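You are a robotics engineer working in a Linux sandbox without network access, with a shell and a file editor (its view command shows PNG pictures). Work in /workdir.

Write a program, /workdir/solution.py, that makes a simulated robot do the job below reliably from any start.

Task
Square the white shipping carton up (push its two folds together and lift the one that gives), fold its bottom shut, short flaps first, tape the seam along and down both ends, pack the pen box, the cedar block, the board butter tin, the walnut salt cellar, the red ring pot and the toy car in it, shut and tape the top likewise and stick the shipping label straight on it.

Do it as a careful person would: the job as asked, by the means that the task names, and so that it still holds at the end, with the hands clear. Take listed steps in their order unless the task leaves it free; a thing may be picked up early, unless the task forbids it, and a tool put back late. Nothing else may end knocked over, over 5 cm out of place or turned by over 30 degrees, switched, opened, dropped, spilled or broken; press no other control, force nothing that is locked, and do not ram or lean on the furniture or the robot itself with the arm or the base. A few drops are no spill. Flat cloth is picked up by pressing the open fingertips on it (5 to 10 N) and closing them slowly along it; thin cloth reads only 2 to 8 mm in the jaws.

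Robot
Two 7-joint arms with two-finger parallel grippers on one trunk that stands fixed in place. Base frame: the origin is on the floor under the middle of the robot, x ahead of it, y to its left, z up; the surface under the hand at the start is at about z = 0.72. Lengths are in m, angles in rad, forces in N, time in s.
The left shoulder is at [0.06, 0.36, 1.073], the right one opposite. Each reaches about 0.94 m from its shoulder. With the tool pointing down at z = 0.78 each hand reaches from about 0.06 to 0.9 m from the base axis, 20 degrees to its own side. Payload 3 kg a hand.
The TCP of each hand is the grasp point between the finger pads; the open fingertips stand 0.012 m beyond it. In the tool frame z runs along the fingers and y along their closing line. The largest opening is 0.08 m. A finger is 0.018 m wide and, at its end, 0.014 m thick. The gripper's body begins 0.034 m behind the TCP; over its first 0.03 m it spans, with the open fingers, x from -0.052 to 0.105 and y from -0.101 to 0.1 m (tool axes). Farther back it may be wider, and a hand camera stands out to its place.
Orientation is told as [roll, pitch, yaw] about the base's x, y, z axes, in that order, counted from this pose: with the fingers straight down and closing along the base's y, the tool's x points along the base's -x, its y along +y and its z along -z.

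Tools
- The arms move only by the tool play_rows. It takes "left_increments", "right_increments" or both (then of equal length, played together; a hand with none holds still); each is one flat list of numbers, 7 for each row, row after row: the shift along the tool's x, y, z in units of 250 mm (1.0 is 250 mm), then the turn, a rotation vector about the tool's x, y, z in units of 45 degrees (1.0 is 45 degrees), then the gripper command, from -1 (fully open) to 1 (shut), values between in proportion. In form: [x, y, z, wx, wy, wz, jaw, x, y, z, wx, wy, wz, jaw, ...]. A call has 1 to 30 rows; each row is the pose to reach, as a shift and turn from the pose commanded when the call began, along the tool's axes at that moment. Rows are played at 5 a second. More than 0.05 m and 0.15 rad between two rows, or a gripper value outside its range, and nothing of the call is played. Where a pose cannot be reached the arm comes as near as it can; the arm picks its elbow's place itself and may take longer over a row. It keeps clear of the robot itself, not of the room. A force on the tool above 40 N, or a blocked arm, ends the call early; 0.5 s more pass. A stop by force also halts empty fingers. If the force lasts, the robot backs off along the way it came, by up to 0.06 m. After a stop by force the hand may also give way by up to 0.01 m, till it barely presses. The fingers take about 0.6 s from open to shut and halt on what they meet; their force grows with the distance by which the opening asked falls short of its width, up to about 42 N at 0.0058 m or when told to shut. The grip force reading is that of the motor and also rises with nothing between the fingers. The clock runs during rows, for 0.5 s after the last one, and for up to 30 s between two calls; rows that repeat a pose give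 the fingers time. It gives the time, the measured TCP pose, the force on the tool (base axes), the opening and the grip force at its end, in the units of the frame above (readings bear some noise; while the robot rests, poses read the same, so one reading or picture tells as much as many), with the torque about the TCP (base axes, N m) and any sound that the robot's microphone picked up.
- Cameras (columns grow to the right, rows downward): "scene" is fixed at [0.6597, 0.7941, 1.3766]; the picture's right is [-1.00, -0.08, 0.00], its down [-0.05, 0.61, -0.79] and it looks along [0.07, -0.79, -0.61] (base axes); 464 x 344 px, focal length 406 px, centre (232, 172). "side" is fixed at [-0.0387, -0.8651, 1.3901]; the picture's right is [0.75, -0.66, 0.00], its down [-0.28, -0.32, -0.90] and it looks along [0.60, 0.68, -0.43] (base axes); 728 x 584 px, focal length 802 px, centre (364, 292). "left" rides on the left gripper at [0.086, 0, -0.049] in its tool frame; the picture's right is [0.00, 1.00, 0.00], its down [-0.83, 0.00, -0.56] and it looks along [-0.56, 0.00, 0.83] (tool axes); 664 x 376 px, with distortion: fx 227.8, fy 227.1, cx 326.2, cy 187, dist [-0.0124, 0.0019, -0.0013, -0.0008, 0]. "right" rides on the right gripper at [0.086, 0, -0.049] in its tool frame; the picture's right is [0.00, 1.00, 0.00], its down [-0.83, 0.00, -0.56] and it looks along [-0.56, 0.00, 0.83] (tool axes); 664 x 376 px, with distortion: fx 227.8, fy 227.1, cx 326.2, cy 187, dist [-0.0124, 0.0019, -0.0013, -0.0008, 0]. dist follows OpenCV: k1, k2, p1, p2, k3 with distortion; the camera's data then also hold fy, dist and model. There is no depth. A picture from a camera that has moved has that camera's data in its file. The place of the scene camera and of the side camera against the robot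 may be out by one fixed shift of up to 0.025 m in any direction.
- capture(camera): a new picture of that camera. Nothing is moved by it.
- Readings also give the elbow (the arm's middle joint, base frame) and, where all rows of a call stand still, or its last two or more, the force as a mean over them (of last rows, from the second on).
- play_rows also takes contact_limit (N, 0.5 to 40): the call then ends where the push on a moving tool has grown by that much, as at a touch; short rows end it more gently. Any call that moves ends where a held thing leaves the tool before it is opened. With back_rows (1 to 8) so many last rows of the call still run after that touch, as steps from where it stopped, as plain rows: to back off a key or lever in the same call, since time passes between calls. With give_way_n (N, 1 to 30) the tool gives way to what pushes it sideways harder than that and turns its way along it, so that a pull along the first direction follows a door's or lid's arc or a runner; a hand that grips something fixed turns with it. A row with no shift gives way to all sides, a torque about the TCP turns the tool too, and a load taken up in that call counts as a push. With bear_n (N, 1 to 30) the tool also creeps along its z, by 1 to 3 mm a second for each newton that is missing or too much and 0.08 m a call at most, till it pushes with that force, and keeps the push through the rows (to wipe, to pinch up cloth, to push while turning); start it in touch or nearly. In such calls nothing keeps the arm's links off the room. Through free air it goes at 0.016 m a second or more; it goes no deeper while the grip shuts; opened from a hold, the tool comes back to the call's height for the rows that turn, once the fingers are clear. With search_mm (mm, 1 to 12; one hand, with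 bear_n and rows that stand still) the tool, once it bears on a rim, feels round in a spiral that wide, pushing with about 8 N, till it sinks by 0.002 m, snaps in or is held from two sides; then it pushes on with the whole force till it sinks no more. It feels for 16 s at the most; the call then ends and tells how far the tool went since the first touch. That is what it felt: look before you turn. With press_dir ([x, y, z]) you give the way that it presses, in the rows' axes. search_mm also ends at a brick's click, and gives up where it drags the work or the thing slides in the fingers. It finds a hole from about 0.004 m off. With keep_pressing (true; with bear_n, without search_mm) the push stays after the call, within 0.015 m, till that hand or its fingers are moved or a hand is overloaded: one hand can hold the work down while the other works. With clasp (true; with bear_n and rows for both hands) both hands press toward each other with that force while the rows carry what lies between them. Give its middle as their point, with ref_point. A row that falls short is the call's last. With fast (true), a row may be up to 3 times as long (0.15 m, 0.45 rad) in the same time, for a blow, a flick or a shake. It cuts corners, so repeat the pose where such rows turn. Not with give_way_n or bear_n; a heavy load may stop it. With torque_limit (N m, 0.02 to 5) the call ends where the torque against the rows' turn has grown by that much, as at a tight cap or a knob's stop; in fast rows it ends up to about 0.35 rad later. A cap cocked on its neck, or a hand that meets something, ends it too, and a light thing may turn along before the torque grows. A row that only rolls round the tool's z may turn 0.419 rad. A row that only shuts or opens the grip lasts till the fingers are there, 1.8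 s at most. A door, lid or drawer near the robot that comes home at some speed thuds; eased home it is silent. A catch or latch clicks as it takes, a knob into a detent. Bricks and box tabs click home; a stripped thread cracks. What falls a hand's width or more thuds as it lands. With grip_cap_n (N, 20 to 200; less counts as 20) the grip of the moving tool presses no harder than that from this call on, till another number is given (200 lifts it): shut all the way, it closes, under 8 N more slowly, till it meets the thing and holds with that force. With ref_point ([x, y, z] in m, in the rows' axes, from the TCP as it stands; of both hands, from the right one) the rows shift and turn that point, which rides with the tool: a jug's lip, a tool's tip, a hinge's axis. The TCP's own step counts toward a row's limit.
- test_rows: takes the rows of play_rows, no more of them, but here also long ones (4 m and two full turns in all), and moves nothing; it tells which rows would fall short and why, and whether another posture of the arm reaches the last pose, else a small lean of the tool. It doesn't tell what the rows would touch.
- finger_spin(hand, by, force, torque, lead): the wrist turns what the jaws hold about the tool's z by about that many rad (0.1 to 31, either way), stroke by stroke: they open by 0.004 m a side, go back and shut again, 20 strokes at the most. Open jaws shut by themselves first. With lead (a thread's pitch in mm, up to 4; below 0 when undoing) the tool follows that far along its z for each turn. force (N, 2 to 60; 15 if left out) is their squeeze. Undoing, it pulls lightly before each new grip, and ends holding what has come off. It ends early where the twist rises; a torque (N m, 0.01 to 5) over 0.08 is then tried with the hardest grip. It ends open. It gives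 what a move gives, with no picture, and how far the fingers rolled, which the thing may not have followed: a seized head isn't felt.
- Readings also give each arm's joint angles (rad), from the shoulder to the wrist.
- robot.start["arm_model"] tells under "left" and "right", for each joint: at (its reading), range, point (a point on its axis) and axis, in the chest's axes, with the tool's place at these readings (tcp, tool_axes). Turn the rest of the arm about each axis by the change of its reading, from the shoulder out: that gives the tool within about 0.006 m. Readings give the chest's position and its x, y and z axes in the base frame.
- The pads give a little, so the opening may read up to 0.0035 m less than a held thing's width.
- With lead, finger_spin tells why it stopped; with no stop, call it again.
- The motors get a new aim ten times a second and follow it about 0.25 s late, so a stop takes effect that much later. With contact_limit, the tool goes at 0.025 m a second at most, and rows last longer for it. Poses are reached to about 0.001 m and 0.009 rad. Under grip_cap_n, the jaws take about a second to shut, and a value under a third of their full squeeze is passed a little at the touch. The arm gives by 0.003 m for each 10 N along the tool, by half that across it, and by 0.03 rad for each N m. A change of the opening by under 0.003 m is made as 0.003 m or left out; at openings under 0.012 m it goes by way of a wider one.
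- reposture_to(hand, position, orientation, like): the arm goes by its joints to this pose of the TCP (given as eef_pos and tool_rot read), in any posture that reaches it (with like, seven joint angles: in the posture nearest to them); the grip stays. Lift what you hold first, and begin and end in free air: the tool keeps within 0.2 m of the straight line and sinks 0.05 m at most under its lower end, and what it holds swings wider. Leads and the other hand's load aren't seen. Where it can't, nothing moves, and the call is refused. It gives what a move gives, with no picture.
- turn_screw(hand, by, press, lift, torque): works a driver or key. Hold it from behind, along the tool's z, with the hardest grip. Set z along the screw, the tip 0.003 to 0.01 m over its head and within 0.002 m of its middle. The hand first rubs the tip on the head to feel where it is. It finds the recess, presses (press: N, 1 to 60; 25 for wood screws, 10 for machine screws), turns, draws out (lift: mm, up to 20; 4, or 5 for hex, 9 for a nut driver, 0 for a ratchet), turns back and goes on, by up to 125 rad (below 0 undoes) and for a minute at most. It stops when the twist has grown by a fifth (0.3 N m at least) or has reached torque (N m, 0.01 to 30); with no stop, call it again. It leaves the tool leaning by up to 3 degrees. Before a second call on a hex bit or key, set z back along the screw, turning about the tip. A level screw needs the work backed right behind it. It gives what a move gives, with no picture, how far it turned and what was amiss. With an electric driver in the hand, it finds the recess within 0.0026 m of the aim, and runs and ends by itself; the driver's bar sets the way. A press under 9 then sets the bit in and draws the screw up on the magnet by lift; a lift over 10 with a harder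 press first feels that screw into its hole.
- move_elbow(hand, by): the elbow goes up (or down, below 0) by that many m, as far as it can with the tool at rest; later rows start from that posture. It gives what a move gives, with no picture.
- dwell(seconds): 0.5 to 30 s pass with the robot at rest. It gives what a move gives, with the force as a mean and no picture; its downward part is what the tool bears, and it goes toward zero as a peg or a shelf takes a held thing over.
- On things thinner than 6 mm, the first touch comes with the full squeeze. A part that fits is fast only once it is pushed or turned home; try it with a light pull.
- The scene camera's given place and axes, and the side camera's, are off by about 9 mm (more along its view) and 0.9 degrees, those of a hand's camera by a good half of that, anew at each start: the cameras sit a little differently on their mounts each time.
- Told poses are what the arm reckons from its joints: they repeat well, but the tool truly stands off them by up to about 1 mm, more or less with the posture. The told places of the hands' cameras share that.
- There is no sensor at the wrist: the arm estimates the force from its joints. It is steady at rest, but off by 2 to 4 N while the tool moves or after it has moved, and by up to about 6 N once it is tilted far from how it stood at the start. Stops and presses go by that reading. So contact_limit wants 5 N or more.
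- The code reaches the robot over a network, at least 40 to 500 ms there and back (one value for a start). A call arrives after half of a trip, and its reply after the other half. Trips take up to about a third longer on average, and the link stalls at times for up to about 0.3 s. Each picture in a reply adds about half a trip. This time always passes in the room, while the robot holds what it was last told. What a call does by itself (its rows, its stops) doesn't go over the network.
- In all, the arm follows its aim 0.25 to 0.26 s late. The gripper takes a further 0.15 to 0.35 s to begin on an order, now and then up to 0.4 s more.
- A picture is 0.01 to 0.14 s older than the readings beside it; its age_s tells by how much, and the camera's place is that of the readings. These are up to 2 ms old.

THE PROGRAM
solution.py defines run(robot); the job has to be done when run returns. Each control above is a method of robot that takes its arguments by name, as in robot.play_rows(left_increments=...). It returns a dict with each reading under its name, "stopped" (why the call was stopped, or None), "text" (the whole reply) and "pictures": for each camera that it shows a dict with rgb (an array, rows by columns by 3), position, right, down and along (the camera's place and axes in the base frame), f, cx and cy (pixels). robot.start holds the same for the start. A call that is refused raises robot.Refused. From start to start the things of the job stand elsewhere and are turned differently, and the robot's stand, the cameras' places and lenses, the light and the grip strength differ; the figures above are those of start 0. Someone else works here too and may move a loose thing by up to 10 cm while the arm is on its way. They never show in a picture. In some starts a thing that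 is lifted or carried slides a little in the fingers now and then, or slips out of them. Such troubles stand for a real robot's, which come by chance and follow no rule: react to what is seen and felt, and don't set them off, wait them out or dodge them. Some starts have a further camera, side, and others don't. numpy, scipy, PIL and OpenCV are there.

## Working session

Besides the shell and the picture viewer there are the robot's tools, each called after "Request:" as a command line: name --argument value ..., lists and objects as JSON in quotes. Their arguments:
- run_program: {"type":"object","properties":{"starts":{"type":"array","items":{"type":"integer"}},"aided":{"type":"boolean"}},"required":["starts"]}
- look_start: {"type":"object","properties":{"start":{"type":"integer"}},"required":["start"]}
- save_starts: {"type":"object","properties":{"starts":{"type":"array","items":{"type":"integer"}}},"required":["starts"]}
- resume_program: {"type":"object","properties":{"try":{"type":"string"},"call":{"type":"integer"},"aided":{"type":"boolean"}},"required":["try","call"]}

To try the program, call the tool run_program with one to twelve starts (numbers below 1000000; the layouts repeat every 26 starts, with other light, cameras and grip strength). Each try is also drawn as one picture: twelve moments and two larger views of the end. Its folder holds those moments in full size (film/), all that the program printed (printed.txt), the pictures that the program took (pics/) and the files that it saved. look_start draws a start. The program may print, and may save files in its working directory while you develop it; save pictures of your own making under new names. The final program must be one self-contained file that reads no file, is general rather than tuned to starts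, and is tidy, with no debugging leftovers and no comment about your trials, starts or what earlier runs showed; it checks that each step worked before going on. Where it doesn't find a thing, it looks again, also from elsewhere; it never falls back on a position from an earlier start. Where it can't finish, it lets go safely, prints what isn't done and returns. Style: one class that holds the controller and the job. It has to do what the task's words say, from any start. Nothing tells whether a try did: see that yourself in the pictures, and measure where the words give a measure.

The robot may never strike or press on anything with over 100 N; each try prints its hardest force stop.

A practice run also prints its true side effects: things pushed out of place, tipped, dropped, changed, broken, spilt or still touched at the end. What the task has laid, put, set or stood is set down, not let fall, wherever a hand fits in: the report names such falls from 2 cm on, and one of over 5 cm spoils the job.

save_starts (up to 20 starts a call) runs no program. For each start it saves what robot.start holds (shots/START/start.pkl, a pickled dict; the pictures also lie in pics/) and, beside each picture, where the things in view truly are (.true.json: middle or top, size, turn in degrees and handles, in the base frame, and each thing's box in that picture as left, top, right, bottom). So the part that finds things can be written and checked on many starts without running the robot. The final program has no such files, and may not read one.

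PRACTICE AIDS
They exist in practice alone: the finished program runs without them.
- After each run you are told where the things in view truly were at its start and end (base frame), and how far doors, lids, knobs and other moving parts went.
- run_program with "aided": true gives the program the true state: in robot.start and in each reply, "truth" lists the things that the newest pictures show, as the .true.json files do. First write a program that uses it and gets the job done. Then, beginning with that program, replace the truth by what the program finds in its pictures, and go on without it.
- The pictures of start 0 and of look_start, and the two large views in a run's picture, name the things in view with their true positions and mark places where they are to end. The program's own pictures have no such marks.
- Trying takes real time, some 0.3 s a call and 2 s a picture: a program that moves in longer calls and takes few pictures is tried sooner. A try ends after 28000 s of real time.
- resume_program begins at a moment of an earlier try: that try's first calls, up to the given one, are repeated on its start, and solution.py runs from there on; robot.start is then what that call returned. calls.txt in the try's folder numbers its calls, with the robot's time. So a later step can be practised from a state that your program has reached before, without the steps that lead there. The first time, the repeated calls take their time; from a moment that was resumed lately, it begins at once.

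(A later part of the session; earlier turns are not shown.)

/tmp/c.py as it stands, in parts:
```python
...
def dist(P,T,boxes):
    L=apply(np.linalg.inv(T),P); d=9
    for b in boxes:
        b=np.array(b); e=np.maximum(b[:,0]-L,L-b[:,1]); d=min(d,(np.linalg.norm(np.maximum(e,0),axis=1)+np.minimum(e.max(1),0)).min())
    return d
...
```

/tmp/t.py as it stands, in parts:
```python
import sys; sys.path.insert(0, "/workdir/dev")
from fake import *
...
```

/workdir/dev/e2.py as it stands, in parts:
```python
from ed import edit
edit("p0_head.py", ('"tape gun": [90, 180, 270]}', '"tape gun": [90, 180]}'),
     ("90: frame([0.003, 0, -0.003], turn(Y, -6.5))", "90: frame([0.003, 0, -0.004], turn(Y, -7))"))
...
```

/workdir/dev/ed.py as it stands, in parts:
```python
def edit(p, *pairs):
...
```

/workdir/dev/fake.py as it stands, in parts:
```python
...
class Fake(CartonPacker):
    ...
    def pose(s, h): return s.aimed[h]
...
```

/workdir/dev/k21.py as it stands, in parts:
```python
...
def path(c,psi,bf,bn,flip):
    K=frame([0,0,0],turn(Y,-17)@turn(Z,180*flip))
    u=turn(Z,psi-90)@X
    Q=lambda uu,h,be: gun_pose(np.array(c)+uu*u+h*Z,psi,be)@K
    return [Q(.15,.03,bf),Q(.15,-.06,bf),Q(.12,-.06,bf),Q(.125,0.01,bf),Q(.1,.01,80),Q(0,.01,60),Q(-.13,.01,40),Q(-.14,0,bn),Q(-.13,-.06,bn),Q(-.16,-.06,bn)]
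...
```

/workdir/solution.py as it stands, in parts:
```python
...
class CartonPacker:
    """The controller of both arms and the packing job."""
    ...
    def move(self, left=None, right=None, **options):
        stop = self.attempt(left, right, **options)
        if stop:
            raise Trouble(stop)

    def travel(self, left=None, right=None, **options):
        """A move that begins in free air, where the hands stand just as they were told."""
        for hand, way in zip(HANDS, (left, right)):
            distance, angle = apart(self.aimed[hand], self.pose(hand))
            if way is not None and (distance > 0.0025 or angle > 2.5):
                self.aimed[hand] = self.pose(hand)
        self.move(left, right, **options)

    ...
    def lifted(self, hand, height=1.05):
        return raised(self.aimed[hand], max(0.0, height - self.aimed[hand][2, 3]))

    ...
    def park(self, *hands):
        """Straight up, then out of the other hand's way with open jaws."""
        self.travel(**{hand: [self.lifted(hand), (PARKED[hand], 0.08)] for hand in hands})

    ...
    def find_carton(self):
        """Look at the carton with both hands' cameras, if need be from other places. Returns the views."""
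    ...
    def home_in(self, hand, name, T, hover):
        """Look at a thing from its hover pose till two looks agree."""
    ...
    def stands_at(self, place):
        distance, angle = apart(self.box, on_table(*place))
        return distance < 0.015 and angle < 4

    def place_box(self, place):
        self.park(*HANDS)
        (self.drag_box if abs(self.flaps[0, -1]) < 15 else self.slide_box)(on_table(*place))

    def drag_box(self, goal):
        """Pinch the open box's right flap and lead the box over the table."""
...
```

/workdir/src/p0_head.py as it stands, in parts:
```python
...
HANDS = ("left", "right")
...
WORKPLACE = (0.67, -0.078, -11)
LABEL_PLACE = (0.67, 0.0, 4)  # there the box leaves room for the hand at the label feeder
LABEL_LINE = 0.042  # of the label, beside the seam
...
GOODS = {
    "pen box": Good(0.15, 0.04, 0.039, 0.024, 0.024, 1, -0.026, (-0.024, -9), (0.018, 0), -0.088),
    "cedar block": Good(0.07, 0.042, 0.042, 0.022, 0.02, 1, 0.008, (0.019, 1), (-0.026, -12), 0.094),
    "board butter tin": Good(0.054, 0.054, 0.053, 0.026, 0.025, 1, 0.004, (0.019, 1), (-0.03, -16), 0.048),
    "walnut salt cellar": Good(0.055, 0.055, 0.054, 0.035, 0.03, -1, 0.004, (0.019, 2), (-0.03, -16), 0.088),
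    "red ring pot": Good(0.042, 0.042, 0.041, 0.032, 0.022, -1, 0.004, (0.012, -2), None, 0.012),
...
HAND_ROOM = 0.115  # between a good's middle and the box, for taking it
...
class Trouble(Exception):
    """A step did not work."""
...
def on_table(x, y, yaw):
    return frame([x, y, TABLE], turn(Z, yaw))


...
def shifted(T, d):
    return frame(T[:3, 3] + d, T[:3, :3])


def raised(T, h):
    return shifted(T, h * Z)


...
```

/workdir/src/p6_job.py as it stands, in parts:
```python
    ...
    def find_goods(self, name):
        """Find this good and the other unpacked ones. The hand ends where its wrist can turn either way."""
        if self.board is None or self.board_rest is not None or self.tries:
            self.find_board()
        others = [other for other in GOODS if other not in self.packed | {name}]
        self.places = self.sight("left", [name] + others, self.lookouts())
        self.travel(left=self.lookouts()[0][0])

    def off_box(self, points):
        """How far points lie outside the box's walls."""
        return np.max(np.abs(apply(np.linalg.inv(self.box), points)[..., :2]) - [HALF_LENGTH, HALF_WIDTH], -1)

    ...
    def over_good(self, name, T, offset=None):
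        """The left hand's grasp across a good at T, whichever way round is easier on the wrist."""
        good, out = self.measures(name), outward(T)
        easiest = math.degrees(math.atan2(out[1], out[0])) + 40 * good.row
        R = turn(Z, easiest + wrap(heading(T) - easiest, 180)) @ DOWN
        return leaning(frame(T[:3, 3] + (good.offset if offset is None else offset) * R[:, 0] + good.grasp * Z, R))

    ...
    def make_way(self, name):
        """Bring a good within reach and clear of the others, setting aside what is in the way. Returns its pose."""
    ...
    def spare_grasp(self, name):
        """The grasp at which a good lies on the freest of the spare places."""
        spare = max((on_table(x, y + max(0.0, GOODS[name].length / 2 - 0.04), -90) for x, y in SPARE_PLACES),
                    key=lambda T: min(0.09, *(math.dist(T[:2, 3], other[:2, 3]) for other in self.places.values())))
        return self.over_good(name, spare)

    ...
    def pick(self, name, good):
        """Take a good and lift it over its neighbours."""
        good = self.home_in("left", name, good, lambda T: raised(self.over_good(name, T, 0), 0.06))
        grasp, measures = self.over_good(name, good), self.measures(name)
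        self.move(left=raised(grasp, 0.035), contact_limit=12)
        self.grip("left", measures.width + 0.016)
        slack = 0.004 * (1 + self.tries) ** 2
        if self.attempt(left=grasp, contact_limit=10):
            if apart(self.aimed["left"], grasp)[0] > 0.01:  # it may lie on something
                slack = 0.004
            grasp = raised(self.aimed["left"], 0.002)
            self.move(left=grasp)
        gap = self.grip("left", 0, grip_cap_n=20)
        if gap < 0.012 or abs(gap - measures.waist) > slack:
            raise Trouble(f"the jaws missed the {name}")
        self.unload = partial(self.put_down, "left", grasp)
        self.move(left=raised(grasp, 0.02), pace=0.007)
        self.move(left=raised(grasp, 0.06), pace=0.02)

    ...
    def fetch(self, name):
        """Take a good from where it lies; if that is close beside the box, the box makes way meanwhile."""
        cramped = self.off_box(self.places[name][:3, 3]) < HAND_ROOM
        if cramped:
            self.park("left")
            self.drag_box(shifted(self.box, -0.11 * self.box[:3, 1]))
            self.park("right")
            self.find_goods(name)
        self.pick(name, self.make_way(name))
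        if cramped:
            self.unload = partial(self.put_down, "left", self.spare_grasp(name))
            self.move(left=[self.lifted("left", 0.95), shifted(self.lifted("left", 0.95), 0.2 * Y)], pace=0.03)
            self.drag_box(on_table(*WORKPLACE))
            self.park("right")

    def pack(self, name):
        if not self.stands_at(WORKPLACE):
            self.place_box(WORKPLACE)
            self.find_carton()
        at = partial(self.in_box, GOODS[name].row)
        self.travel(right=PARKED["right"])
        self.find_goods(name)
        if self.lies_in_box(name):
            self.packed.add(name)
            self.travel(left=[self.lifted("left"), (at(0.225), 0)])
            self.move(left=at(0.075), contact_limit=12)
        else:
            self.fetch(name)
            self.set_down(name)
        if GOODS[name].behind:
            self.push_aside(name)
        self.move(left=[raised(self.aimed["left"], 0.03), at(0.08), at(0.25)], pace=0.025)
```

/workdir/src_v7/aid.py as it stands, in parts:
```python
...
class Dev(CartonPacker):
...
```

```bash
cd /workdir; cat > /tmp/e4.py <<'EOF'
import sys; sys.path.insert(0, "/workdir/dev")
from ed import edit
edit("p0_head.py",
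 ("""LABEL_PLACE = """, """ASIDE = (0.649, -0.186, -11)  # there it makes way for a good that has fallen beside it
LABEL_PLACE = """))
edit("p6_job.py",
 ("""        good = self.home_in("left", name, good, lambda T: raised(self.over_good(name, T, 0), 0.06))
        grasp, measures = self.over_good(name, good), self.measures(name)
""", """        seen = self.home_in("left", name, good, lambda T: raised(self.over_good(name, T, 0), 0.06))
        if math.dist(seen[:2, 3], good[:2, 3]) > 0.03:
            raise Trouble(f"the {name} has moved or lies aslant")
        grasp, measures = self.over_good(name, seen), self.measures(name)
"""),
 (("        cramped = self.off_box(", "        at = partial(self.in_box, GOODS[name].row)\n        self.travel(right"),
  '''        if self.off_box(self.places[name][:3, 3]) < HAND_ROOM and not self.stands_at(ASIDE):
            self.park("left")
            self.drag_box(on_table(*ASIDE))
            self.park("right")
            self.find_goods(name)
        self.pick(name, self.make_way(name))
        if self.stands_at(ASIDE):
            self.unload = partial(self.put_down, "left", self.spare_grasp(name))
            self.move(left=[self.lifted("left", 0.95), shifted(self.lifted("left", 0.95), 0.2 * Y)], pace=0.03)
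            self.drag_box(on_table(*WORKPLACE))
            self.park("right")

    def pack(self, name):
        if not self.stands_at(WORKPLACE) and not self.stands_at(ASIDE):
            self.place_box(WORKPLACE)
            self.find_carton()
'''))
EOF
python3 /tmp/e4.py && python3 build.py --final && awk 'length>120{print FILENAME": "FNR}' solution.py; python3 dev/fake.py 2>&1 | tail -1; python3 /tmp/t.py | tail -3; grep -n -m1 -A1 "^DROP" runs/098_start160/log.txt | cut -c1-60; grep -B1 -m1 "^DROP" runs/098_start160/log.txt | head -1 | cut -c1-40; grep -B1 -m1 "^DROP" runs/097_start150/log.txt | head -1 | cut -c1-40
cat > exp/after_drop.txt <<'EOF'
job.aimed = {h: job.pose(h) for h in HANDS}; job.opening = dict.fromkeys(HANDS, 0.08); job.troubled = True
def pack(self, name, _pack=CartonPacker.pack):
    self.tries += name == "pen box"
    return _pack(self, name)
Dev.pack = pack
EOF
python3 build.py -r 98:160 11 -l 17 -c "$(cat exp/after_drop.txt)"
```

```text
The job is done.
159
   clear [0.04 0.  ]
  pick pen box 79 lean 0.0
267:DROP pack the pen box 7 22 6 [0.733 0.147 0.828]
268-While trying to pack the pen box: test drop
[271 557s] set_down:1422 | l [0.711,0.13
[235 467s] set_down:1386 | l [0.712,0.13
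resume 098_start160 call 251
```

Request:
resume_program --try "098_start160" --call 271 --aided true

```text
start 160: the program ran to its end; ended at 1185 s after 308 calls; force stops 1, the hardest at 40 N; side effects: none; picture: runs/099_start160/film.png
truly, at the start (base frame, m): white shipping carton middle [0.721, -0.053, 0.722], turned -92.0 degrees; pen box middle [0.887, 0.225, 0.747], turned -89.0 degrees; white shipping carton inside top [0.677, -0.051, 0.808], turned -92.0 degrees; cedar block middle [0.72, 0.181, 0.746], turned -93.0 degrees; board butter tin middle [0.805, 0.273, 0.748], turned -90.0 degrees; walnut salt cellar middle [0.805, 0.179, 0.753], turned -90.0 degrees; red ring pot middle [0.72, 0.275, 0.752], turned -90.0 degrees; toy car middle [0.645, 0.225, 0.752], turned -86.0 degrees; shipping label middle [0.951, -0.301, 0.795], turned -86.0 degrees; white shipping carton back bottom flap middle [0.62, -0.219, 0.732], turned to 0.0 degrees (shut 90.0, open 0.0); order board middle [0.765, 0.225, 0.727], turned -90.0 degrees; white shipping carton front bottom flap middle [0.628, -0.049, 0.722], turned to 0.0 degrees (shut 90.0, open 0.0); white shipping carton right bottom flap middle [0.623, -0.254, 0.725], turned to -0.0 degrees (shut 90.0, open 0.0); white shipping carton left bottom flap middle [0.633, -0.014, 0.729], turned to 0.0 degrees (shut 90.0, open 0.0); white shipping carton back wall middle [0.714, -0.223, 0.732], turned to 178.0 degrees (shut 90.0, open 0.0); white shipping carton right wall middle [0.713, -0.258, 0.725], turned to 2.0 degrees (shut 90.0, open 0.0)
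truly, at the end (base frame, m): white shipping carton middle [0.651, -0.165, 0.772], turned 169.0 degrees; pen box middle [0.58, -0.069, 0.739], turned -92.0 degrees; white shipping carton inside top [0.668, -0.08, 0.728], turned 169.0 degrees; cedar block middle [0.771, -0.067, 0.738], turned -101.0 degrees; board butter tin middle [0.724, -0.06, 0.74], turned -94.0 degrees; walnut salt cellar middle [0.746, -0.125, 0.746], turned -93.0 degrees; red ring pot middle [0.67, -0.111, 0.741], turned -101.0 degrees; toy car middle [0.646, -0.053, 0.743], turned -98.0 degrees; shipping label middle [0.951, -0.301, 0.795], turned -86.0 degrees; white shipping carton front top flap middle [0.651, -0.165, 0.866], turned to -0.1 degrees (shut 90.0, open 0.0); white shipping carton back top flap middle [0.684, 0.005, 0.866], turned to 1.0 degrees (shut 90.0, open 0.0); white shipping carton right top flap middle [0.548, -0.056, 0.862], turned to 0.0 degrees (shut 90.0, open 0.0); order board middle [0.765, 0.225, 0.727], turned -90.0 degrees; white shipping carton back wall middle [0.684, 0.006, 0.772], turned to 90.1 degrees (shut 90.0, open 0.0); white shipping carton right wall middle [0.548, -0.056, 0.772], turned to 89.9 degrees (shut 90.0, open 0.0); white shipping carton left top flap middle [0.788, -0.103, 0.862], turned to -1.2 degrees (shut 90.0, open 0.0)
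truly, parts that move: white shipping carton back bottom flap turns from 90 (shut) to 0 (open) degrees: 0 at the start, -0.3 to 90.3 on the way, 90 at the end; white shipping carton front bottom flap turns from 90 (shut) to 0 (open) degrees: 0 at the start, -1.6 to 90.3 on the way, 90 at the end; white shipping carton right bottom flap turns from 90 (shut) to 0 (open) degrees: -0 at the start, -0 to 123.6 on the way, 89.7 at the end; white shipping carton left bottom flap turns from 90 (shut) to 0 (open) degrees: 0 at the start, -0.1 to 123.3 on the way, 89.7 at the end; white shipping carton back wall turns from 90 (shut) to 0 (open) degrees: 178 at the start, 45.2 to 178 on the way, 90.1 at the end; white shipping carton right wall turns from 90 (shut) to 0 (open) degrees: 2 at the start, 2 to 134.8 on the way, 89.9 at the end; white shipping carton left wall turns from 90 (shut) to 0 (open) degrees: 2 at the start, 2 to 90.9 on the way, 89.9 at the end; white shipping carton right top flap turns from 90 (shut) to 0 (open) degrees: -0 at the start, -0 to -0 on the way, 0 at the end
HEARD 362 pack the cedar block thud
While trying to pack the cedar block: stopped in row 21 (left hand): the held thing left the tool; the commanded pose is now the measured one
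-- 12 pack the cedar block: 2 tries, call 434
The job is done.
== end call=559 t=1184 real=685
```

```bash
cd /workdir; python3 build.py --final; cp solution.py keep/solution_100.py; rm -rf src_v8; cp -r src src_v8; awk 'length>120' solution.py | wc -l; python3 -m pyflakes solution.py 2>/dev/null; grep -n -E "print\(|open\(|pickle|truth" solution.py
```

```text
0
1608:                print(f"While trying to {step.words}: {trouble}")
1620:            print(f"The hands could not be brought clear: {trouble}")
1621:        print("Not done: " + "; ".join(step.words for step in undone) + "." if undone else "The job is done.")
```

Request:
run_program --starts '[1066,1067,1068,1069,1070,1071,1072,1073,1074,1075,1081,1087]'

```text
start 1066: the program ran to its end; ended at 1178 s after 590 calls; force stops 0; side effects: none; picture: runs/100_start1066/film.png
truly, at the start (base frame, m): white shipping carton middle [0.688, -0.039, 0.722], turned -82.0 degrees; pen box middle [0.887, 0.225, 0.747], turned -89.0 degrees; white shipping carton inside top [0.644, -0.045, 0.808], turned -82.0 degrees; cedar block middle [0.72, 0.181, 0.746], turned -93.0 degrees; board butter tin middle [0.805, 0.273, 0.748], turned -90.0 degrees; walnut salt cellar middle [0.805, 0.179, 0.753], turned -90.0 degrees; red ring pot middle [0.72, 0.275, 0.752], turned -90.0 degrees; toy car middle [0.645, 0.225, 0.752], turned -86.0 degrees; shipping label middle [0.928, -0.304, 0.795], turned -91.0 degrees; order board middle [0.765, 0.225, 0.727], turned -90.0 degrees; white shipping carton back bottom flap middle [0.619, -0.22, 0.732], turned to 0.0 degrees (shut 90.0, open 0.0); white shipping carton right bottom flap middle [0.628, -0.255, 0.725], turned to -0.0 degrees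 (shut 90.0, open 0.0); white shipping carton front bottom flap middle [0.595, -0.052, 0.722], turned to 0.0 degrees (shut 90.0, open 0.0); white shipping carton back wall middle [0.712, -0.207, 0.732], turned to 178.0 degrees (shut 90.0, open 0.0); white shipping carton left bottom flap middle [0.594, -0.017, 0.729], turned to 0.0 degrees (shut 90.0, open 0.0); white shipping carton right wall middle [0.717, -0.242, 0.725], turned to 2.0 degrees (shut 90.0, open 0.0)
truly, at the end (base frame, m): white shipping carton middle [0.676, -0.087, 0.772], turned -176.0 degrees; pen box middle [0.587, -0.012, 0.739], turned -72.0 degrees; white shipping carton inside top [0.669, 0.0, 0.728], turned -176.0 degrees; cedar block middle [0.764, 0.041, 0.738], turned -85.0 degrees; board butter tin middle [0.716, 0.034, 0.74], turned -77.0 degrees; walnut salt cellar middle [0.759, -0.026, 0.746], turned -87.0 degrees; red ring pot middle [0.683, -0.031, 0.741], turned -86.0 degrees; toy car middle [0.64, 0.026, 0.743], turned -86.0 degrees; shipping label middle [0.661, 0.041, 0.825], turned -85.0 degrees; white shipping carton back top flap middle [0.666, 0.043, 0.823], turned to 90.2 degrees (shut 90.0, open 0.0); white shipping carton back wall middle [0.663, 0.086, 0.772], turned to 90.1 degrees (shut 90.0, open 0.0); white shipping carton right top flap middle [0.591, -0.006, 0.819], turned to 89.9 degrees (shut 90.0, open 0.0); red tape gun middle [0.751, -0.468, 0.749], turned 1.0 degrees; white shipping carton right wall middle [0.548, -0.009, 0.772], turned to 89.9 degrees (shut 90.0, open 0.0); order board middle [0.765, 0.225, 0.727], turned -90.0 degrees; white shipping carton front top flap middle [0.673, -0.044, 0.823], turned to 90.2 degrees (shut 90.0, open 0.0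)
truly, parts that move: white shipping carton back bottom flap turns from 90 (shut) to 0 (open) degrees: 0 at the start, -0.2 to 90.3 on the way, 90 at the end; white shipping carton right bottom flap turns from 90 (shut) to 0 (open) degrees: -0 at the start, -0 to 124 on the way, 89.7 at the end; white shipping carton front bottom flap turns from 90 (shut) to 0 (open) degrees: 0 at the start, -0.4 to 90.3 on the way, 90 at the end; white shipping carton back wall turns from 90 (shut) to 0 (open) degrees: 178 at the start, 45.1 to 178 on the way, 90.1 at the end; white shipping carton left bottom flap turns from 90 (shut) to 0 (open) degrees: 0 at the start, -0.2 to 124 on the way, 89.7 at the end; white shipping carton right wall turns from 90 (shut) to 0 (open) degrees: 2 at the start, 2 to 134.9 on the way, 89.9 at the end; white shipping carton left wall turns from 90 (shut) to 0 (open) degrees: 2 at the start, 2 to 90.3 on the way, 89.9 at the end; white shipping carton left top flap turns from 90 (shut) to 0 (open) degrees: 0 at the start, -1.7 to 123.3 on the way, 89.9 at the end
The job is done.

start 1067: the program ran to its end; ended at 1290 s after 646 calls; force stops 0; side effects: none; picture: runs/100_start1067/film.png
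truly, at the start (base frame, m): white shipping carton middle [0.728, -0.021, 0.722], turned -104.0 degrees; pen box middle [0.925, 0.225, 0.747], turned -89.0 degrees; white shipping carton inside top [0.685, -0.01, 0.808], turned -104.0 degrees; cedar block middle [0.758, 0.182, 0.746], turned -93.0 degrees; board butter tin middle [0.843, 0.273, 0.748], turned -90.0 degrees; walnut salt cellar middle [0.843, 0.179, 0.753], turned -90.0 degrees; red ring pot middle [0.758, 0.276, 0.752], turned -90.0 degrees; toy car middle [0.683, 0.227, 0.752], turned -86.0 degrees; shipping label middle [0.926, -0.286, 0.795], turned -102.0 degrees; white shipping carton back bottom flap middle [0.596, -0.162, 0.732], turned to 0.0 degrees (shut 90.0, open 0.0); white shipping carton back wall middle [0.687, -0.185, 0.732], turned to 178.0 degrees (shut 90.0, open 0.0); white shipping carton right bottom flap middle [0.591, -0.197, 0.725], turned to -0.0 degrees (shut 90.0, open 0.0); white shipping carton back top flap middle [0.778, -0.208, 0.732], turned to 0.0 degrees (shut 90.0, open 0.0); white shipping carton front bottom flap middle [0.637, 0.002, 0.722], turned to 0.0 degrees (shut 90.0, open 0.0); white shipping carton left bottom flap middle [0.65, 0.036, 0.729], turned to 0.0 degrees (shut 90.0, open 0.0); white shipping carton left wall middle [0.737, 0.013, 0.729], turned to 2.0 degrees (shut 90.0, open 0.0)
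truly, at the end (base frame, m): white shipping carton middle [0.677, -0.086, 0.772], turned -176.0 degrees; pen box middle [0.593, -0.013, 0.739], turned -68.0 degrees; white shipping carton inside top [0.671, 0.001, 0.728], turned -176.0 degrees; cedar block middle [0.766, 0.044, 0.738], turned -84.0 degrees; board butter tin middle [0.719, 0.033, 0.74], turned -90.0 degrees; walnut salt cellar middle [0.759, -0.022, 0.746], turned -77.0 degrees; red ring pot middle [0.684, -0.028, 0.741], turned -87.0 degrees; toy car middle [0.642, 0.026, 0.743], turned -86.0 degrees; shipping label middle [0.659, 0.042, 0.825], turned -85.0 degrees; white shipping carton back top flap middle [0.667, 0.044, 0.823], turned to 90.1 degrees (shut 90.0, open 0.0); white shipping carton back wall middle [0.664, 0.087, 0.772], turned to 90.2 degrees (shut 90.0, open 0.0); white shipping carton right top flap middle [0.592, -0.005, 0.819], turned to 89.9 degrees (shut 90.0, open 0.0); white shipping carton right wall middle [0.549, -0.008, 0.772], turned to 89.8 degrees (shut 90.0, open 0.0); red tape gun middle [0.767, -0.479, 0.749], turned -7.0 degrees; white shipping carton front top flap middle [0.674, -0.043, 0.823], turned to 90.0 degrees (shut 90.0, open 0.0); white shipping carton left top flap middle [0.749, 0.007, 0.819], turned to 89.9 degrees (shut 90.0, open 0.0)
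truly, parts that move: white shipping carton back bottom flap turns from 90 (shut) to 0 (open) degrees: 0 at the start, -0.3 to 90.3 on the way, 90 at the end; white shipping carton back wall turns from 90 (shut) to 0 (open) degrees: 178 at the start, 45.1 to 178 on the way, 90.2 at the end; white shipping carton right bottom flap turns from 90 (shut) to 0 (open) degrees: -0 at the start, -0 to 123.2 on the way, 89.7 at the end; white shipping carton back top flap turns from 90 (shut) to 0 (open) degrees: 0 at the start, 0 to 90.3 on the way, 90.1 at the end; white shipping carton front bottom flap turns from 90 (shut) to 0 (open) degrees: 0 at the start, -2.1 to 90.3 on the way, 90 at the end; white shipping carton left bottom flap turns from 90 (shut) to 0 (open) degrees: 0 at the start, -0.2 to 124.3 on the way, 89.7 at the end; white shipping carton left wall turns from 90 (shut) to 0 (open) degrees: 2 at the start, 2 to 90.7 on the way, 89.8 at the end; white shipping carton right wall turns from 90 (shut) to 0 (open) degrees: 2 at the start, 2 to 134.9 on the way, 89.8 at the end
The job is done.

start 1068: the program ran to its end; ended at 1449 s after 595 calls; force stops 0; side effects: none; picture: runs/100_start1068/film.png
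truly, at the start (base frame, m): white shipping carton middle [0.719, -0.033, 0.722], turned -90.0 degrees; pen box middle [0.887, 0.225, 0.747], turned -89.0 degrees; white shipping carton inside top [0.674, -0.033, 0.808], turned -90.0 degrees; cedar block middle [0.72, 0.181, 0.746], turned -93.0 degrees; board butter tin middle [0.805, 0.273, 0.748], turned -90.0 degrees; walnut salt cellar middle [0.805, 0.179, 0.753], turned -90.0 degrees; red ring pot middle [0.72, 0.275, 0.752], turned -90.0 degrees; toy car middle [0.645, 0.225, 0.752], turned -86.0 degrees; shipping label middle [0.941, -0.307, 0.795], turned -88.0 degrees; white shipping carton back bottom flap middle [0.625, -0.203, 0.732], turned to 0.0 degrees (shut 90.0, open 0.0); order board middle [0.765, 0.225, 0.727], turned -90.0 degrees; white shipping carton right bottom flap middle [0.629, -0.238, 0.725], turned to -0.0 degrees (shut 90.0, open 0.0); white shipping carton back wall middle [0.719, -0.202, 0.732], turned to 178.0 degrees (shut 90.0, open 0.0); white shipping carton right wall middle [0.719, -0.238, 0.725], turned to 2.0 degrees (shut 90.0, open 0.0); white shipping carton front bottom flap middle [0.625, -0.033, 0.722], turned to 0.0 degrees (shut 90.0, open 0.0); white shipping carton left bottom flap middle [0.629, 0.002, 0.729], turned to 0.0 degrees (shut 90.0, open 0.0)
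truly, at the end (base frame, m): white shipping carton middle [0.676, -0.086, 0.772], turned -175.0 degrees; pen box middle [0.587, -0.013, 0.739], turned -71.0 degrees; white shipping carton inside top [0.669, 0.0, 0.728], turned -175.0 degrees; cedar block middle [0.765, 0.041, 0.738], turned -85.0 degrees; board butter tin middle [0.718, 0.033, 0.74], turned -79.0 degrees; walnut salt cellar middle [0.757, -0.026, 0.746], turned -94.0 degrees; red ring pot middle [0.683, -0.029, 0.741], turned -86.0 degrees; toy car middle [0.641, 0.022, 0.743], turned -86.0 degrees; shipping label middle [0.66, 0.041, 0.825], turned -86.0 degrees; white shipping carton back top flap middle [0.665, 0.044, 0.823], turned to 90.1 degrees (shut 90.0, open 0.0); white shipping carton back wall middle [0.662, 0.087, 0.772], turned to 90.1 degrees (shut 90.0, open 0.0); white shipping carton right top flap middle [0.591, -0.006, 0.819], turned to 89.9 degrees (shut 90.0, open 0.0); white shipping carton right wall middle [0.548, -0.009, 0.772], turned to 89.9 degrees (shut 90.0, open 0.0); order board middle [0.765, 0.225, 0.727], turned -90.0 degrees; white shipping carton front top flap middle [0.673, -0.043, 0.823], turned to 90.1 degrees (shut 90.0, open 0.0); white shipping carton left top flap middle [0.747, 0.007, 0.819], turned to 89.9 degrees (shut 90.0, open 0.0)
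truly, parts that move: white shipping carton back bottom flap turns from 90 (shut) to 0 (open) degrees: 0 at the start, -0.2 to 90.3 on the way, 90 at the end; white shipping carton right bottom flap turns from 90 (shut) to 0 (open) degrees: -0 at the start, -0 to 123.9 on the way, 89.7 at the end; white shipping carton back wall turns from 90 (shut) to 0 (open) degrees: 178 at the start, 45.1 to 178 on the way, 90.1 at the end; white shipping carton right wall turns from 90 (shut) to 0 (open) degrees: 2 at the start, 2 to 134.9 on the way, 89.9 at the end; white shipping carton front bottom flap turns from 90 (shut) to 0 (open) degrees: 0 at the start, -1.5 to 90.3 on the way, 90 at the end; white shipping carton left bottom flap turns from 90 (shut) to 0 (open) degrees: 0 at the start, -0.1 to 123.6 on the way, 89.7 at the end; white shipping carton left wall turns from 90 (shut) to 0 (open) degrees: 2 at the start, 2 to 89.9 on the way, 89.9 at the end; white shipping carton right top flap turns from 90 (shut) to 0 (open) degrees: -0 at the start, -0 to 122.5 on the way, 89.9 at the end
The job is done.

start 1069: the program ran to its end; ended at 1647 s after 714 calls; force stops 0; side effects: none; picture: runs/100_start1069/film.png
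truly, at the start (base frame, m): white shipping carton middle [0.686, -0.066, 0.722], turned -79.0 degrees; pen box middle [0.908, 0.206, 0.747], turned -97.0 degrees; white shipping carton inside top [0.642, -0.074, 0.808], turned -79.0 degrees; cedar block middle [0.736, 0.185, 0.746], turned -101.0 degrees; board butter tin middle [0.833, 0.265, 0.748], turned -98.0 degrees; walnut salt cellar middle [0.82, 0.172, 0.753], turned -98.0 degrees; red ring pot middle [0.749, 0.278, 0.752], turned -98.0 degrees; toy car middle [0.668, 0.239, 0.752], turned -94.0 degrees; shipping label middle [0.952, -0.303, 0.795], turned -85.0 degrees; white shipping carton back bottom flap middle [0.625, -0.25, 0.732], turned to 0.0 degrees (shut 90.0, open 0.0); white shipping carton right bottom flap middle [0.635, -0.284, 0.725], turned to -0.0 degrees (shut 90.0, open 0.0); white shipping carton back wall middle [0.717, -0.233, 0.732], turned to 178.0 degrees (shut 90.0, open 0.0); white shipping carton back top flap middle [0.81, -0.215, 0.732], turned to 0.0 degrees (shut 90.0, open 0.0); white shipping carton front bottom flap middle [0.594, -0.083, 0.722], turned to 0.0 degrees (shut 90.0, open 0.0); white shipping carton left bottom flap middle [0.591, -0.048, 0.729], turned to 0.0 degrees (shut 90.0, open 0.0); order board middle [0.787, 0.223, 0.727], turned -98.0 degrees
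truly, at the end (base frame, m): white shipping carton middle [0.676, -0.087, 0.772], turned -175.0 degrees; pen box middle [0.6, -0.014, 0.739], turned -60.0 degrees; white shipping carton inside top [0.67, 0.0, 0.728], turned -175.0 degrees; cedar block middle [0.765, 0.041, 0.738], turned -85.0 degrees; board butter tin middle [0.714, 0.029, 0.74], turned -101.0 degrees; walnut salt cellar middle [0.76, -0.024, 0.746], turned -95.0 degrees; red ring pot middle [0.687, -0.029, 0.741], turned -94.0 degrees; toy car middle [0.645, 0.014, 0.743], turned -81.0 degrees; shipping label middle [0.66, 0.044, 0.825], turned -86.0 degrees; white shipping carton back top flap middle [0.666, 0.044, 0.823], turned to 90.1 degrees (shut 90.0, open 0.0); white shipping carton back wall middle [0.662, 0.087, 0.772], turned to 90.2 degrees (shut 90.0, open 0.0); white shipping carton right top flap middle [0.591, -0.006, 0.819], turned to 89.9 degrees (shut 90.0, open 0.0); white shipping carton right wall middle [0.548, -0.009, 0.772], turned to 89.8 degrees (shut 90.0, open 0.0); red tape gun middle [0.759, -0.466, 0.749], turned 5.0 degrees; white shipping carton front top flap middle [0.673, -0.043, 0.823], turned to 90.2 degrees (shut 90.0, open 0.0); white shipping carton left top flap middle [0.748, 0.006, 0.819], turned to 89.9 degrees (shut 90.0, open 0.0)
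truly, parts that move: white shipping carton back bottom flap turns from 90 (shut) to 0 (open) degrees: 0 at the start, -0.4 to 90.3 on the way, 90 at the end; white shipping carton right bottom flap turns from 90 (shut) to 0 (open) degrees: -0 at the start, -0 to 123.8 on the way, 89.7 at the end; white shipping carton back wall turns from 90 (shut) to 0 (open) degrees: 178 at the start, 45 to 178 on the way, 90.2 at the end; white shipping carton back top flap turns from 90 (shut) to 0 (open) degrees: 0 at the start, 0 to 90.3 on the way, 90.1 at the end; white shipping carton front bottom flap turns from 90 (shut) to 0 (open) degrees: 0 at the start, -0.9 to 90.3 on the way, 90 at the end; white shipping carton left bottom flap turns from 90 (shut) to 0 (open) degrees: 0 at the start, -0.1 to 123.3 on the way, 89.7 at the end; white shipping carton left wall turns from 90 (shut) to 0 (open) degrees: 2 at the start, 2 to 90.2 on the way, 89.8 at the end; white shipping carton left top flap turns from 90 (shut) to 0 (open) degrees: 0 at the start, -1.8 to 123.4 on the way, 89.9 at the end
While trying to pack the pen box: stopped in row 7 (left hand): the held thing left the tool; the commanded pose is now the measured one
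The job is done.

start 1070: the program ran to its end; ended at 1232 s after 621 calls; force stops 0; side effects: none; picture: runs/100_start1070/film.png
truly, at the start (base frame, m): white shipping carton middle [0.721, -0.053, 0.722], turned -92.0 degrees; pen box middle [0.887, 0.225, 0.747], turned -89.0 degrees; white shipping carton inside top [0.677, -0.051, 0.808], turned -92.0 degrees; cedar block middle [0.72, 0.181, 0.746], turned -93.0 degrees; board butter tin middle [0.805, 0.273, 0.748], turned -90.0 degrees; walnut salt cellar middle [0.805, 0.179, 0.753], turned -90.0 degrees; red ring pot middle [0.72, 0.275, 0.752], turned -90.0 degrees; toy car middle [0.645, 0.225, 0.752], turned -86.0 degrees; shipping label middle [0.951, -0.301, 0.795], turned -86.0 degrees; white shipping carton back bottom flap middle [0.621, -0.218, 0.732], turned to 0.0 degrees (shut 90.0, open 0.0); white shipping carton right bottom flap middle [0.623, -0.254, 0.725], turned to -0.0 degrees (shut 90.0, open 0.0); white shipping carton back wall middle [0.714, -0.222, 0.732], turned to 178.0 degrees (shut 90.0, open 0.0); white shipping carton front bottom flap middle [0.628, -0.049, 0.722], turned to 0.0 degrees (shut 90.0, open 0.0); white shipping carton left bottom flap middle [0.633, -0.014, 0.729], turned to 0.0 degrees (shut 90.0, open 0.0); white shipping carton back top flap middle [0.808, -0.226, 0.732], turned to 0.0 degrees (shut 90.0, open 0.0); white shipping carton left wall middle [0.723, -0.018, 0.729], turned to 2.0 degrees (shut 90.0, open 0.0)
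truly, at the end (base frame, m): white shipping carton middle [0.676, -0.087, 0.772], turned -175.0 degrees; pen box middle [0.585, -0.014, 0.739], turned -73.0 degrees; white shipping carton inside top [0.669, 0.0, 0.728], turned -175.0 degrees; cedar block middle [0.765, 0.041, 0.738], turned -85.0 degrees; board butter tin middle [0.712, 0.029, 0.74], turned -90.0 degrees; walnut salt cellar middle [0.757, -0.024, 0.746], turned -77.0 degrees; red ring pot middle [0.682, -0.032, 0.741], turned -86.0 degrees; toy car middle [0.639, 0.022, 0.743], turned -86.0 degrees; shipping label middle [0.66, 0.041, 0.825], turned -85.0 degrees; white shipping carton back top flap middle [0.665, 0.043, 0.823], turned to 90.2 degrees (shut 90.0, open 0.0); white shipping carton back wall middle [0.661, 0.086, 0.772], turned to 90.2 degrees (shut 90.0, open 0.0); white shipping carton right top flap middle [0.59, -0.007, 0.819], turned to 89.9 degrees (shut 90.0, open 0.0); white shipping carton right wall middle [0.547, -0.01, 0.772], turned to 89.8 degrees (shut 90.0, open 0.0); order board middle [0.765, 0.225, 0.727], turned -90.0 degrees; white shipping carton front top flap middle [0.673, -0.044, 0.823], turned to 90.2 degrees (shut 90.0, open 0.0); white shipping carton left top flap middle [0.747, 0.006, 0.819], turned to 89.9 degrees (shut 90.0, open 0.0)
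truly, parts that move: white shipping carton back bottom flap turns from 90 (shut) to 0 (open) degrees: 0 at the start, -0.2 to 90.3 on the way, 90 at the end; white shipping carton right bottom flap turns from 90 (shut) to 0 (open) degrees: -0 at the start, -0 to 124.1 on the way, 89.7 at the end; white shipping carton back wall turns from 90 (shut) to 0 (open) degrees: 178 at the start, 45.1 to 178 on the way, 90.2 at the end; white shipping carton front bottom flap turns from 90 (shut) to 0 (open) degrees: 0 at the start, -1 to 90.3 on the way, 90 at the end; white shipping carton left bottom flap turns from 90 (shut) to 0 (open) degrees: 0 at the start, -0.2 to 123.9 on the way, 89.7 at the end; white shipping carton back top flap turns from 90 (shut) to 0 (open) degrees: 0 at the start, 0 to 90.3 on the way, 90.2 at the end; white shipping carton left wall turns from 90 (shut) to 0 (open) degrees: 2 at the start, 2 to 90.8 on the way, 89.8 at the end; white shipping carton right wall turns from 90 (shut) to 0 (open) degrees: 2 at the start, 2 to 134.9 on the way, 89.8 at the end
While trying to pack the toy car: stopped in row 2 (left hand): the held thing left the tool; the commanded pose is now the measured one
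The job is done.

start 1071: the program ran to its end; ended at 1263 s after 646 calls; force stops 0; side effects: none; picture: runs/100_start1071/film.png
truly, at the start (base frame, m): white shipping carton middle [0.683, -0.056, 0.722], turned -77.0 degrees; pen box middle [0.929, 0.217, 0.747], turned -93.0 degrees; white shipping carton inside top [0.639, -0.066, 0.808], turned -77.0 degrees; cedar block middle [0.759, 0.184, 0.746], turned -97.0 degrees; board butter tin middle [0.85, 0.27, 0.748], turned -94.0 degrees; walnut salt cellar middle [0.844, 0.177, 0.753], turned -94.0 degrees; red ring pot middle [0.765, 0.278, 0.752], turned -94.0 degrees; toy car middle [0.687, 0.233, 0.752], turned -90.0 degrees; shipping label middle [0.933, -0.254, 0.795], turned -111.0 degrees; white shipping carton front bottom flap middle [0.591, -0.077, 0.722], turned to 0.0 degrees (shut 90.0, open 0.0); white shipping carton left bottom flap middle [0.587, -0.042, 0.729], turned to 0.0 degrees (shut 90.0, open 0.0); white shipping carton back bottom flap middle [0.63, -0.242, 0.732], turned to 0.0 degrees (shut 90.0, open 0.0); white shipping carton right bottom flap middle [0.641, -0.276, 0.725], turned to -0.0 degrees (shut 90.0, open 0.0); white shipping carton left wall middle [0.675, -0.022, 0.729], turned to 2.0 degrees (shut 90.0, open 0.0); white shipping carton back wall middle [0.721, -0.221, 0.732], turned to 178.0 degrees (shut 90.0, open 0.0); white shipping carton right wall middle [0.729, -0.256, 0.725], turned to 2.0 degrees (shut 90.0, open 0.0)
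truly, at the end (base frame, m): white shipping carton middle [0.675, -0.088, 0.772], turned -176.0 degrees; pen box middle [0.585, -0.015, 0.739], turned -73.0 degrees; white shipping carton inside top [0.669, -0.001, 0.728], turned -176.0 degrees; cedar block middle [0.764, 0.042, 0.738], turned -85.0 degrees; board butter tin middle [0.717, 0.028, 0.74], turned -93.0 degrees; walnut salt cellar middle [0.755, -0.027, 0.746], turned -95.0 degrees; red ring pot middle [0.681, -0.032, 0.741], turned -90.0 degrees; toy car middle [0.641, 0.026, 0.743], turned -86.0 degrees; shipping label middle [0.659, 0.039, 0.825], turned -86.0 degrees; white shipping carton back top flap middle [0.665, 0.042, 0.823], turned to 90.2 degrees (shut 90.0, open 0.0); white shipping carton back wall middle [0.662, 0.085, 0.772], turned to 90.1 degrees (shut 90.0, open 0.0); white shipping carton right top flap middle [0.59, -0.007, 0.819], turned to 89.9 degrees (shut 90.0, open 0.0); white shipping carton right wall middle [0.547, -0.011, 0.772], turned to 89.9 degrees (shut 90.0, open 0.0); red tape gun middle [0.785, -0.461, 0.749], turned 5.0 degrees; white shipping carton front top flap middle [0.672, -0.045, 0.823], turned to 90.2 degrees (shut 90.0, open 0.0); white shipping carton left top flap middle [0.747, 0.005, 0.819], turned to 89.9 degrees (shut 90.0, open 0.0)
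truly, parts that move: white shipping carton front bottom flap turns from 90 (shut) to 0 (open) degrees: 0 at the start, -0.2 to 90.3 on the way, 90 at the end; white shipping carton left bottom flap turns from 90 (shut) to 0 (open) degrees: 0 at the start, -0.2 to 123.8 on the way, 89.7 at the end; white shipping carton back bottom flap turns from 90 (shut) to 0 (open) degrees: 0 at the start, -0.2 to 90.3 on the way, 90 at the end; white shipping carton right bottom flap turns from 90 (shut) to 0 (open) degrees: -0 at the start, -0 to 124.6 on the way, 89.7 at the end; white shipping carton left wall turns from 90 (shut) to 0 (open) degrees: 2 at the start, 2 to 90.3 on the way, 89.9 at the end; white shipping carton back wall turns from 90 (shut) to 0 (open) degrees: 178 at the start, 45.1 to 178 on the way, 90.1 at the end; white shipping carton right wall turns from 90 (shut) to 0 (open) degrees: 2 at the start, 2 to 134.9 on the way, 89.9 at the end; white shipping carton left top flap turns from 90 (shut) to 0 (open) degrees: 0 at the start, -1.5 to 122.5 on the way, 89.9 at the end
The job is done.

start 1072: the program ran to its end; ended at 1243 s after 592 calls; force stops 0; side effects: none; picture: runs/100_start1072/film.png
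truly, at the start (base frame, m): white shipping carton middle [0.724, -0.068, 0.722], turned -90.0 degrees; pen box middle [0.86, 0.211, 0.747], turned -94.0 degrees; white shipping carton inside top [0.679, -0.068, 0.808], turned -90.0 degrees; cedar block middle [0.69, 0.183, 0.746], turned -98.0 degrees; board butter tin middle [0.783, 0.266, 0.748], turned -95.0 degrees; walnut salt cellar middle [0.774, 0.173, 0.753], turned -95.0 degrees; red ring pot middle [0.699, 0.276, 0.752], turned -95.0 degrees; toy car middle [0.619, 0.234, 0.752], turned -91.0 degrees; shipping label middle [0.927, -0.315, 0.795], turned -89.0 degrees; white shipping carton back bottom flap middle [0.629, -0.238, 0.732], turned to 0.0 degrees (shut 90.0, open 0.0); white shipping carton right bottom flap middle [0.633, -0.273, 0.725], turned to -0.0 degrees (shut 90.0, open 0.0); white shipping carton front bottom flap middle [0.63, -0.068, 0.722], turned to 0.0 degrees (shut 90.0, open 0.0); white shipping carton back wall middle [0.723, -0.238, 0.732], turned to 178.0 degrees (shut 90.0, open 0.0); white shipping carton left bottom flap middle [0.634, -0.033, 0.729], turned to 0.0 degrees (shut 90.0, open 0.0); white shipping carton left wall middle [0.724, -0.033, 0.729], turned to 2.0 degrees (shut 90.0, open 0.0); order board middle [0.739, 0.222, 0.727], turned -95.0 degrees
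truly, at the end (base frame, m): white shipping carton middle [0.677, -0.087, 0.772], turned -175.0 degrees; pen box middle [0.582, -0.013, 0.739], turned -76.0 degrees; white shipping carton inside top [0.67, 0.0, 0.728], turned -175.0 degrees; cedar block middle [0.765, 0.048, 0.738], turned -85.0 degrees; board butter tin middle [0.719, 0.032, 0.74], turned -92.0 degrees; walnut salt cellar middle [0.757, -0.025, 0.746], turned -94.0 degrees; red ring pot middle [0.683, -0.03, 0.741], turned -91.0 degrees; toy car middle [0.64, 0.028, 0.743], turned -86.0 degrees; shipping label middle [0.661, 0.041, 0.825], turned -85.0 degrees; white shipping carton back top flap middle [0.666, 0.043, 0.823], turned to 90.2 degrees (shut 90.0, open 0.0); white shipping carton back wall middle [0.663, 0.086, 0.772], turned to 90.2 degrees (shut 90.0, open 0.0); white shipping carton right top flap middle [0.591, -0.006, 0.819], turned to 89.9 degrees (shut 90.0, open 0.0); order board middle [0.739, 0.222, 0.727], turned -95.0 degrees; white shipping carton right wall middle [0.548, -0.01, 0.772], turned to 89.8 degrees (shut 90.0, open 0.0); white shipping carton front top flap middle [0.674, -0.044, 0.823], turned to 90.2 degrees (shut 90.0, open 0.0); white shipping carton left top flap middle [0.748, 0.006, 0.819], turned to 89.9 degrees (shut 90.0, open 0.0)
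truly, parts that move: white shipping carton back bottom flap turns from 90 (shut) to 0 (open) degrees: 0 at the start, -0.2 to 90.3 on the way, 90 at the end; white shipping carton right bottom flap turns from 90 (shut) to 0 (open) degrees: -0 at the start, -0 to 124.5 on the way, 89.7 at the end; white shipping carton front bottom flap turns from 90 (shut) to 0 (open) degrees: 0 at the start, -2.1 to 90.3 on the way, 90 at the end; white shipping carton back wall turns from 90 (shut) to 0 (open) degrees: 178 at the start, 45.1 to 178 on the way, 90.2 at the end; white shipping carton left bottom flap turns from 90 (shut) to 0 (open) degrees: 0 at the start, -0.4 to 123.8 on the way, 89.7 at the end; white shipping carton left wall turns from 90 (shut) to 0 (open) degrees: 2 at the start, 2 to 91.4 on the way, 89.8 at the end; white shipping carton back top flap turns from 90 (shut) to 0 (open) degrees: 0 at the start, -0.1 to 90.3 on the way, 90.2 at the end; white shipping carton right wall turns from 90 (shut) to 0 (open) degrees: 2 at the start, 2 to 134.9 on the way, 89.8 at the end
The job is done.

start 1073: the program ran to its end; ended at 1243 s after 594 calls; force stops 0; side effects: none; picture: runs/100_start1073/film.png
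truly, at the start (base frame, m): white shipping carton middle [0.69, -0.063, 0.722], turned -90.0 degrees; pen box middle [0.887, 0.225, 0.747], turned -89.0 degrees; white shipping carton inside top [0.645, -0.063, 0.808], turned -90.0 degrees; cedar block middle [0.72, 0.181, 0.746], turned -93.0 degrees; board butter tin middle [0.805, 0.273, 0.748], turned -90.0 degrees; walnut salt cellar middle [0.805, 0.179, 0.753], turned -90.0 degrees; red ring pot middle [0.72, 0.275, 0.752], turned -90.0 degrees; toy car middle [0.645, 0.225, 0.752], turned -86.0 degrees; shipping label middle [0.949, -0.261, 0.795], turned -87.0 degrees; white shipping carton back wall middle [0.689, -0.233, 0.732], turned to 178.0 degrees (shut 90.0, open 0.0); white shipping carton back bottom flap middle [0.595, -0.232, 0.732], turned to 0.0 degrees (shut 90.0, open 0.0); white shipping carton back top flap middle [0.783, -0.233, 0.732], turned to 0.0 degrees (shut 90.0, open 0.0); white shipping carton right bottom flap middle [0.599, -0.267, 0.725], turned to -0.0 degrees (shut 90.0, open 0.0); white shipping carton front bottom flap middle [0.596, -0.062, 0.722], turned to 0.0 degrees (shut 90.0, open 0.0); white shipping carton left wall middle [0.69, -0.028, 0.729], turned to 2.0 degrees (shut 90.0, open 0.0); white shipping carton left bottom flap middle [0.6, -0.027, 0.729], turned to 0.0 degrees (shut 90.0, open 0.0)
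truly, at the end (base frame, m): white shipping carton middle [0.677, -0.086, 0.772], turned -175.0 degrees; pen box middle [0.585, -0.008, 0.739], turned -74.0 degrees; white shipping carton inside top [0.67, 0.0, 0.728], turned -175.0 degrees; cedar block middle [0.763, 0.051, 0.738], turned -82.0 degrees; board butter tin middle [0.716, 0.037, 0.74], turned -83.0 degrees; walnut salt cellar middle [0.758, -0.025, 0.746], turned -93.0 degrees; red ring pot middle [0.682, -0.028, 0.741], turned -86.0 degrees; toy car middle [0.639, 0.025, 0.743], turned -85.0 degrees; shipping label middle [0.66, 0.042, 0.825], turned -85.0 degrees; white shipping carton back top flap middle [0.666, 0.044, 0.823], turned to 90.2 degrees (shut 90.0, open 0.0); white shipping carton back wall middle [0.663, 0.087, 0.772], turned to 90.2 degrees (shut 90.0, open 0.0); white shipping carton right top flap middle [0.591, -0.006, 0.819], turned to 89.9 degrees (shut 90.0, open 0.0); red tape gun middle [0.745, -0.456, 0.749], turned -2.0 degrees; white shipping carton right wall middle [0.548, -0.009, 0.772], turned to 89.8 degrees (shut 90.0, open 0.0); order board middle [0.765, 0.225, 0.727], turned -90.0 degrees; white shipping carton front top flap middle [0.674, -0.043, 0.823], turned to 90.2 degrees (shut 90.0, open 0.0)
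truly, parts that move: white shipping carton back wall turns from 90 (shut) to 0 (open) degrees: 178 at the start, 45 to 178 on the way, 90.2 at the end; white shipping carton back bottom flap turns from 90 (shut) to 0 (open) degrees: 0 at the start, -0.5 to 90.3 on the way, 90 at the end; white shipping carton back top flap turns from 90 (shut) to 0 (open) degrees: 0 at the start, 0 to 90.3 on the way, 90.2 at the end; white shipping carton right bottom flap turns from 90 (shut) to 0 (open) degrees: -0 at the start, -0 to 124.8 on the way, 89.7 at the end; white shipping carton front bottom flap turns from 90 (shut) to 0 (open) degrees: 0 at the start, -2.5 to 90.3 on the way, 90 at the end; white shipping carton left wall turns from 90 (shut) to 0 (open) degrees: 2 at the start, 2 to 91 on the way, 89.8 at the end; white shipping carton left bottom flap turns from 90 (shut) to 0 (open) degrees: 0 at the start, 0 to 123.7 on the way, 89.7 at the end; white shipping carton right wall turns from 90 (shut) to 0 (open) degrees: 2 at the start, 2 to 135 on the way, 89.8 at the end
The job is done.

start 1074: the program ran to its end; ended at 1557 s after 747 calls; force stops 0; side effects: none; picture: runs/100_start1074/film.png
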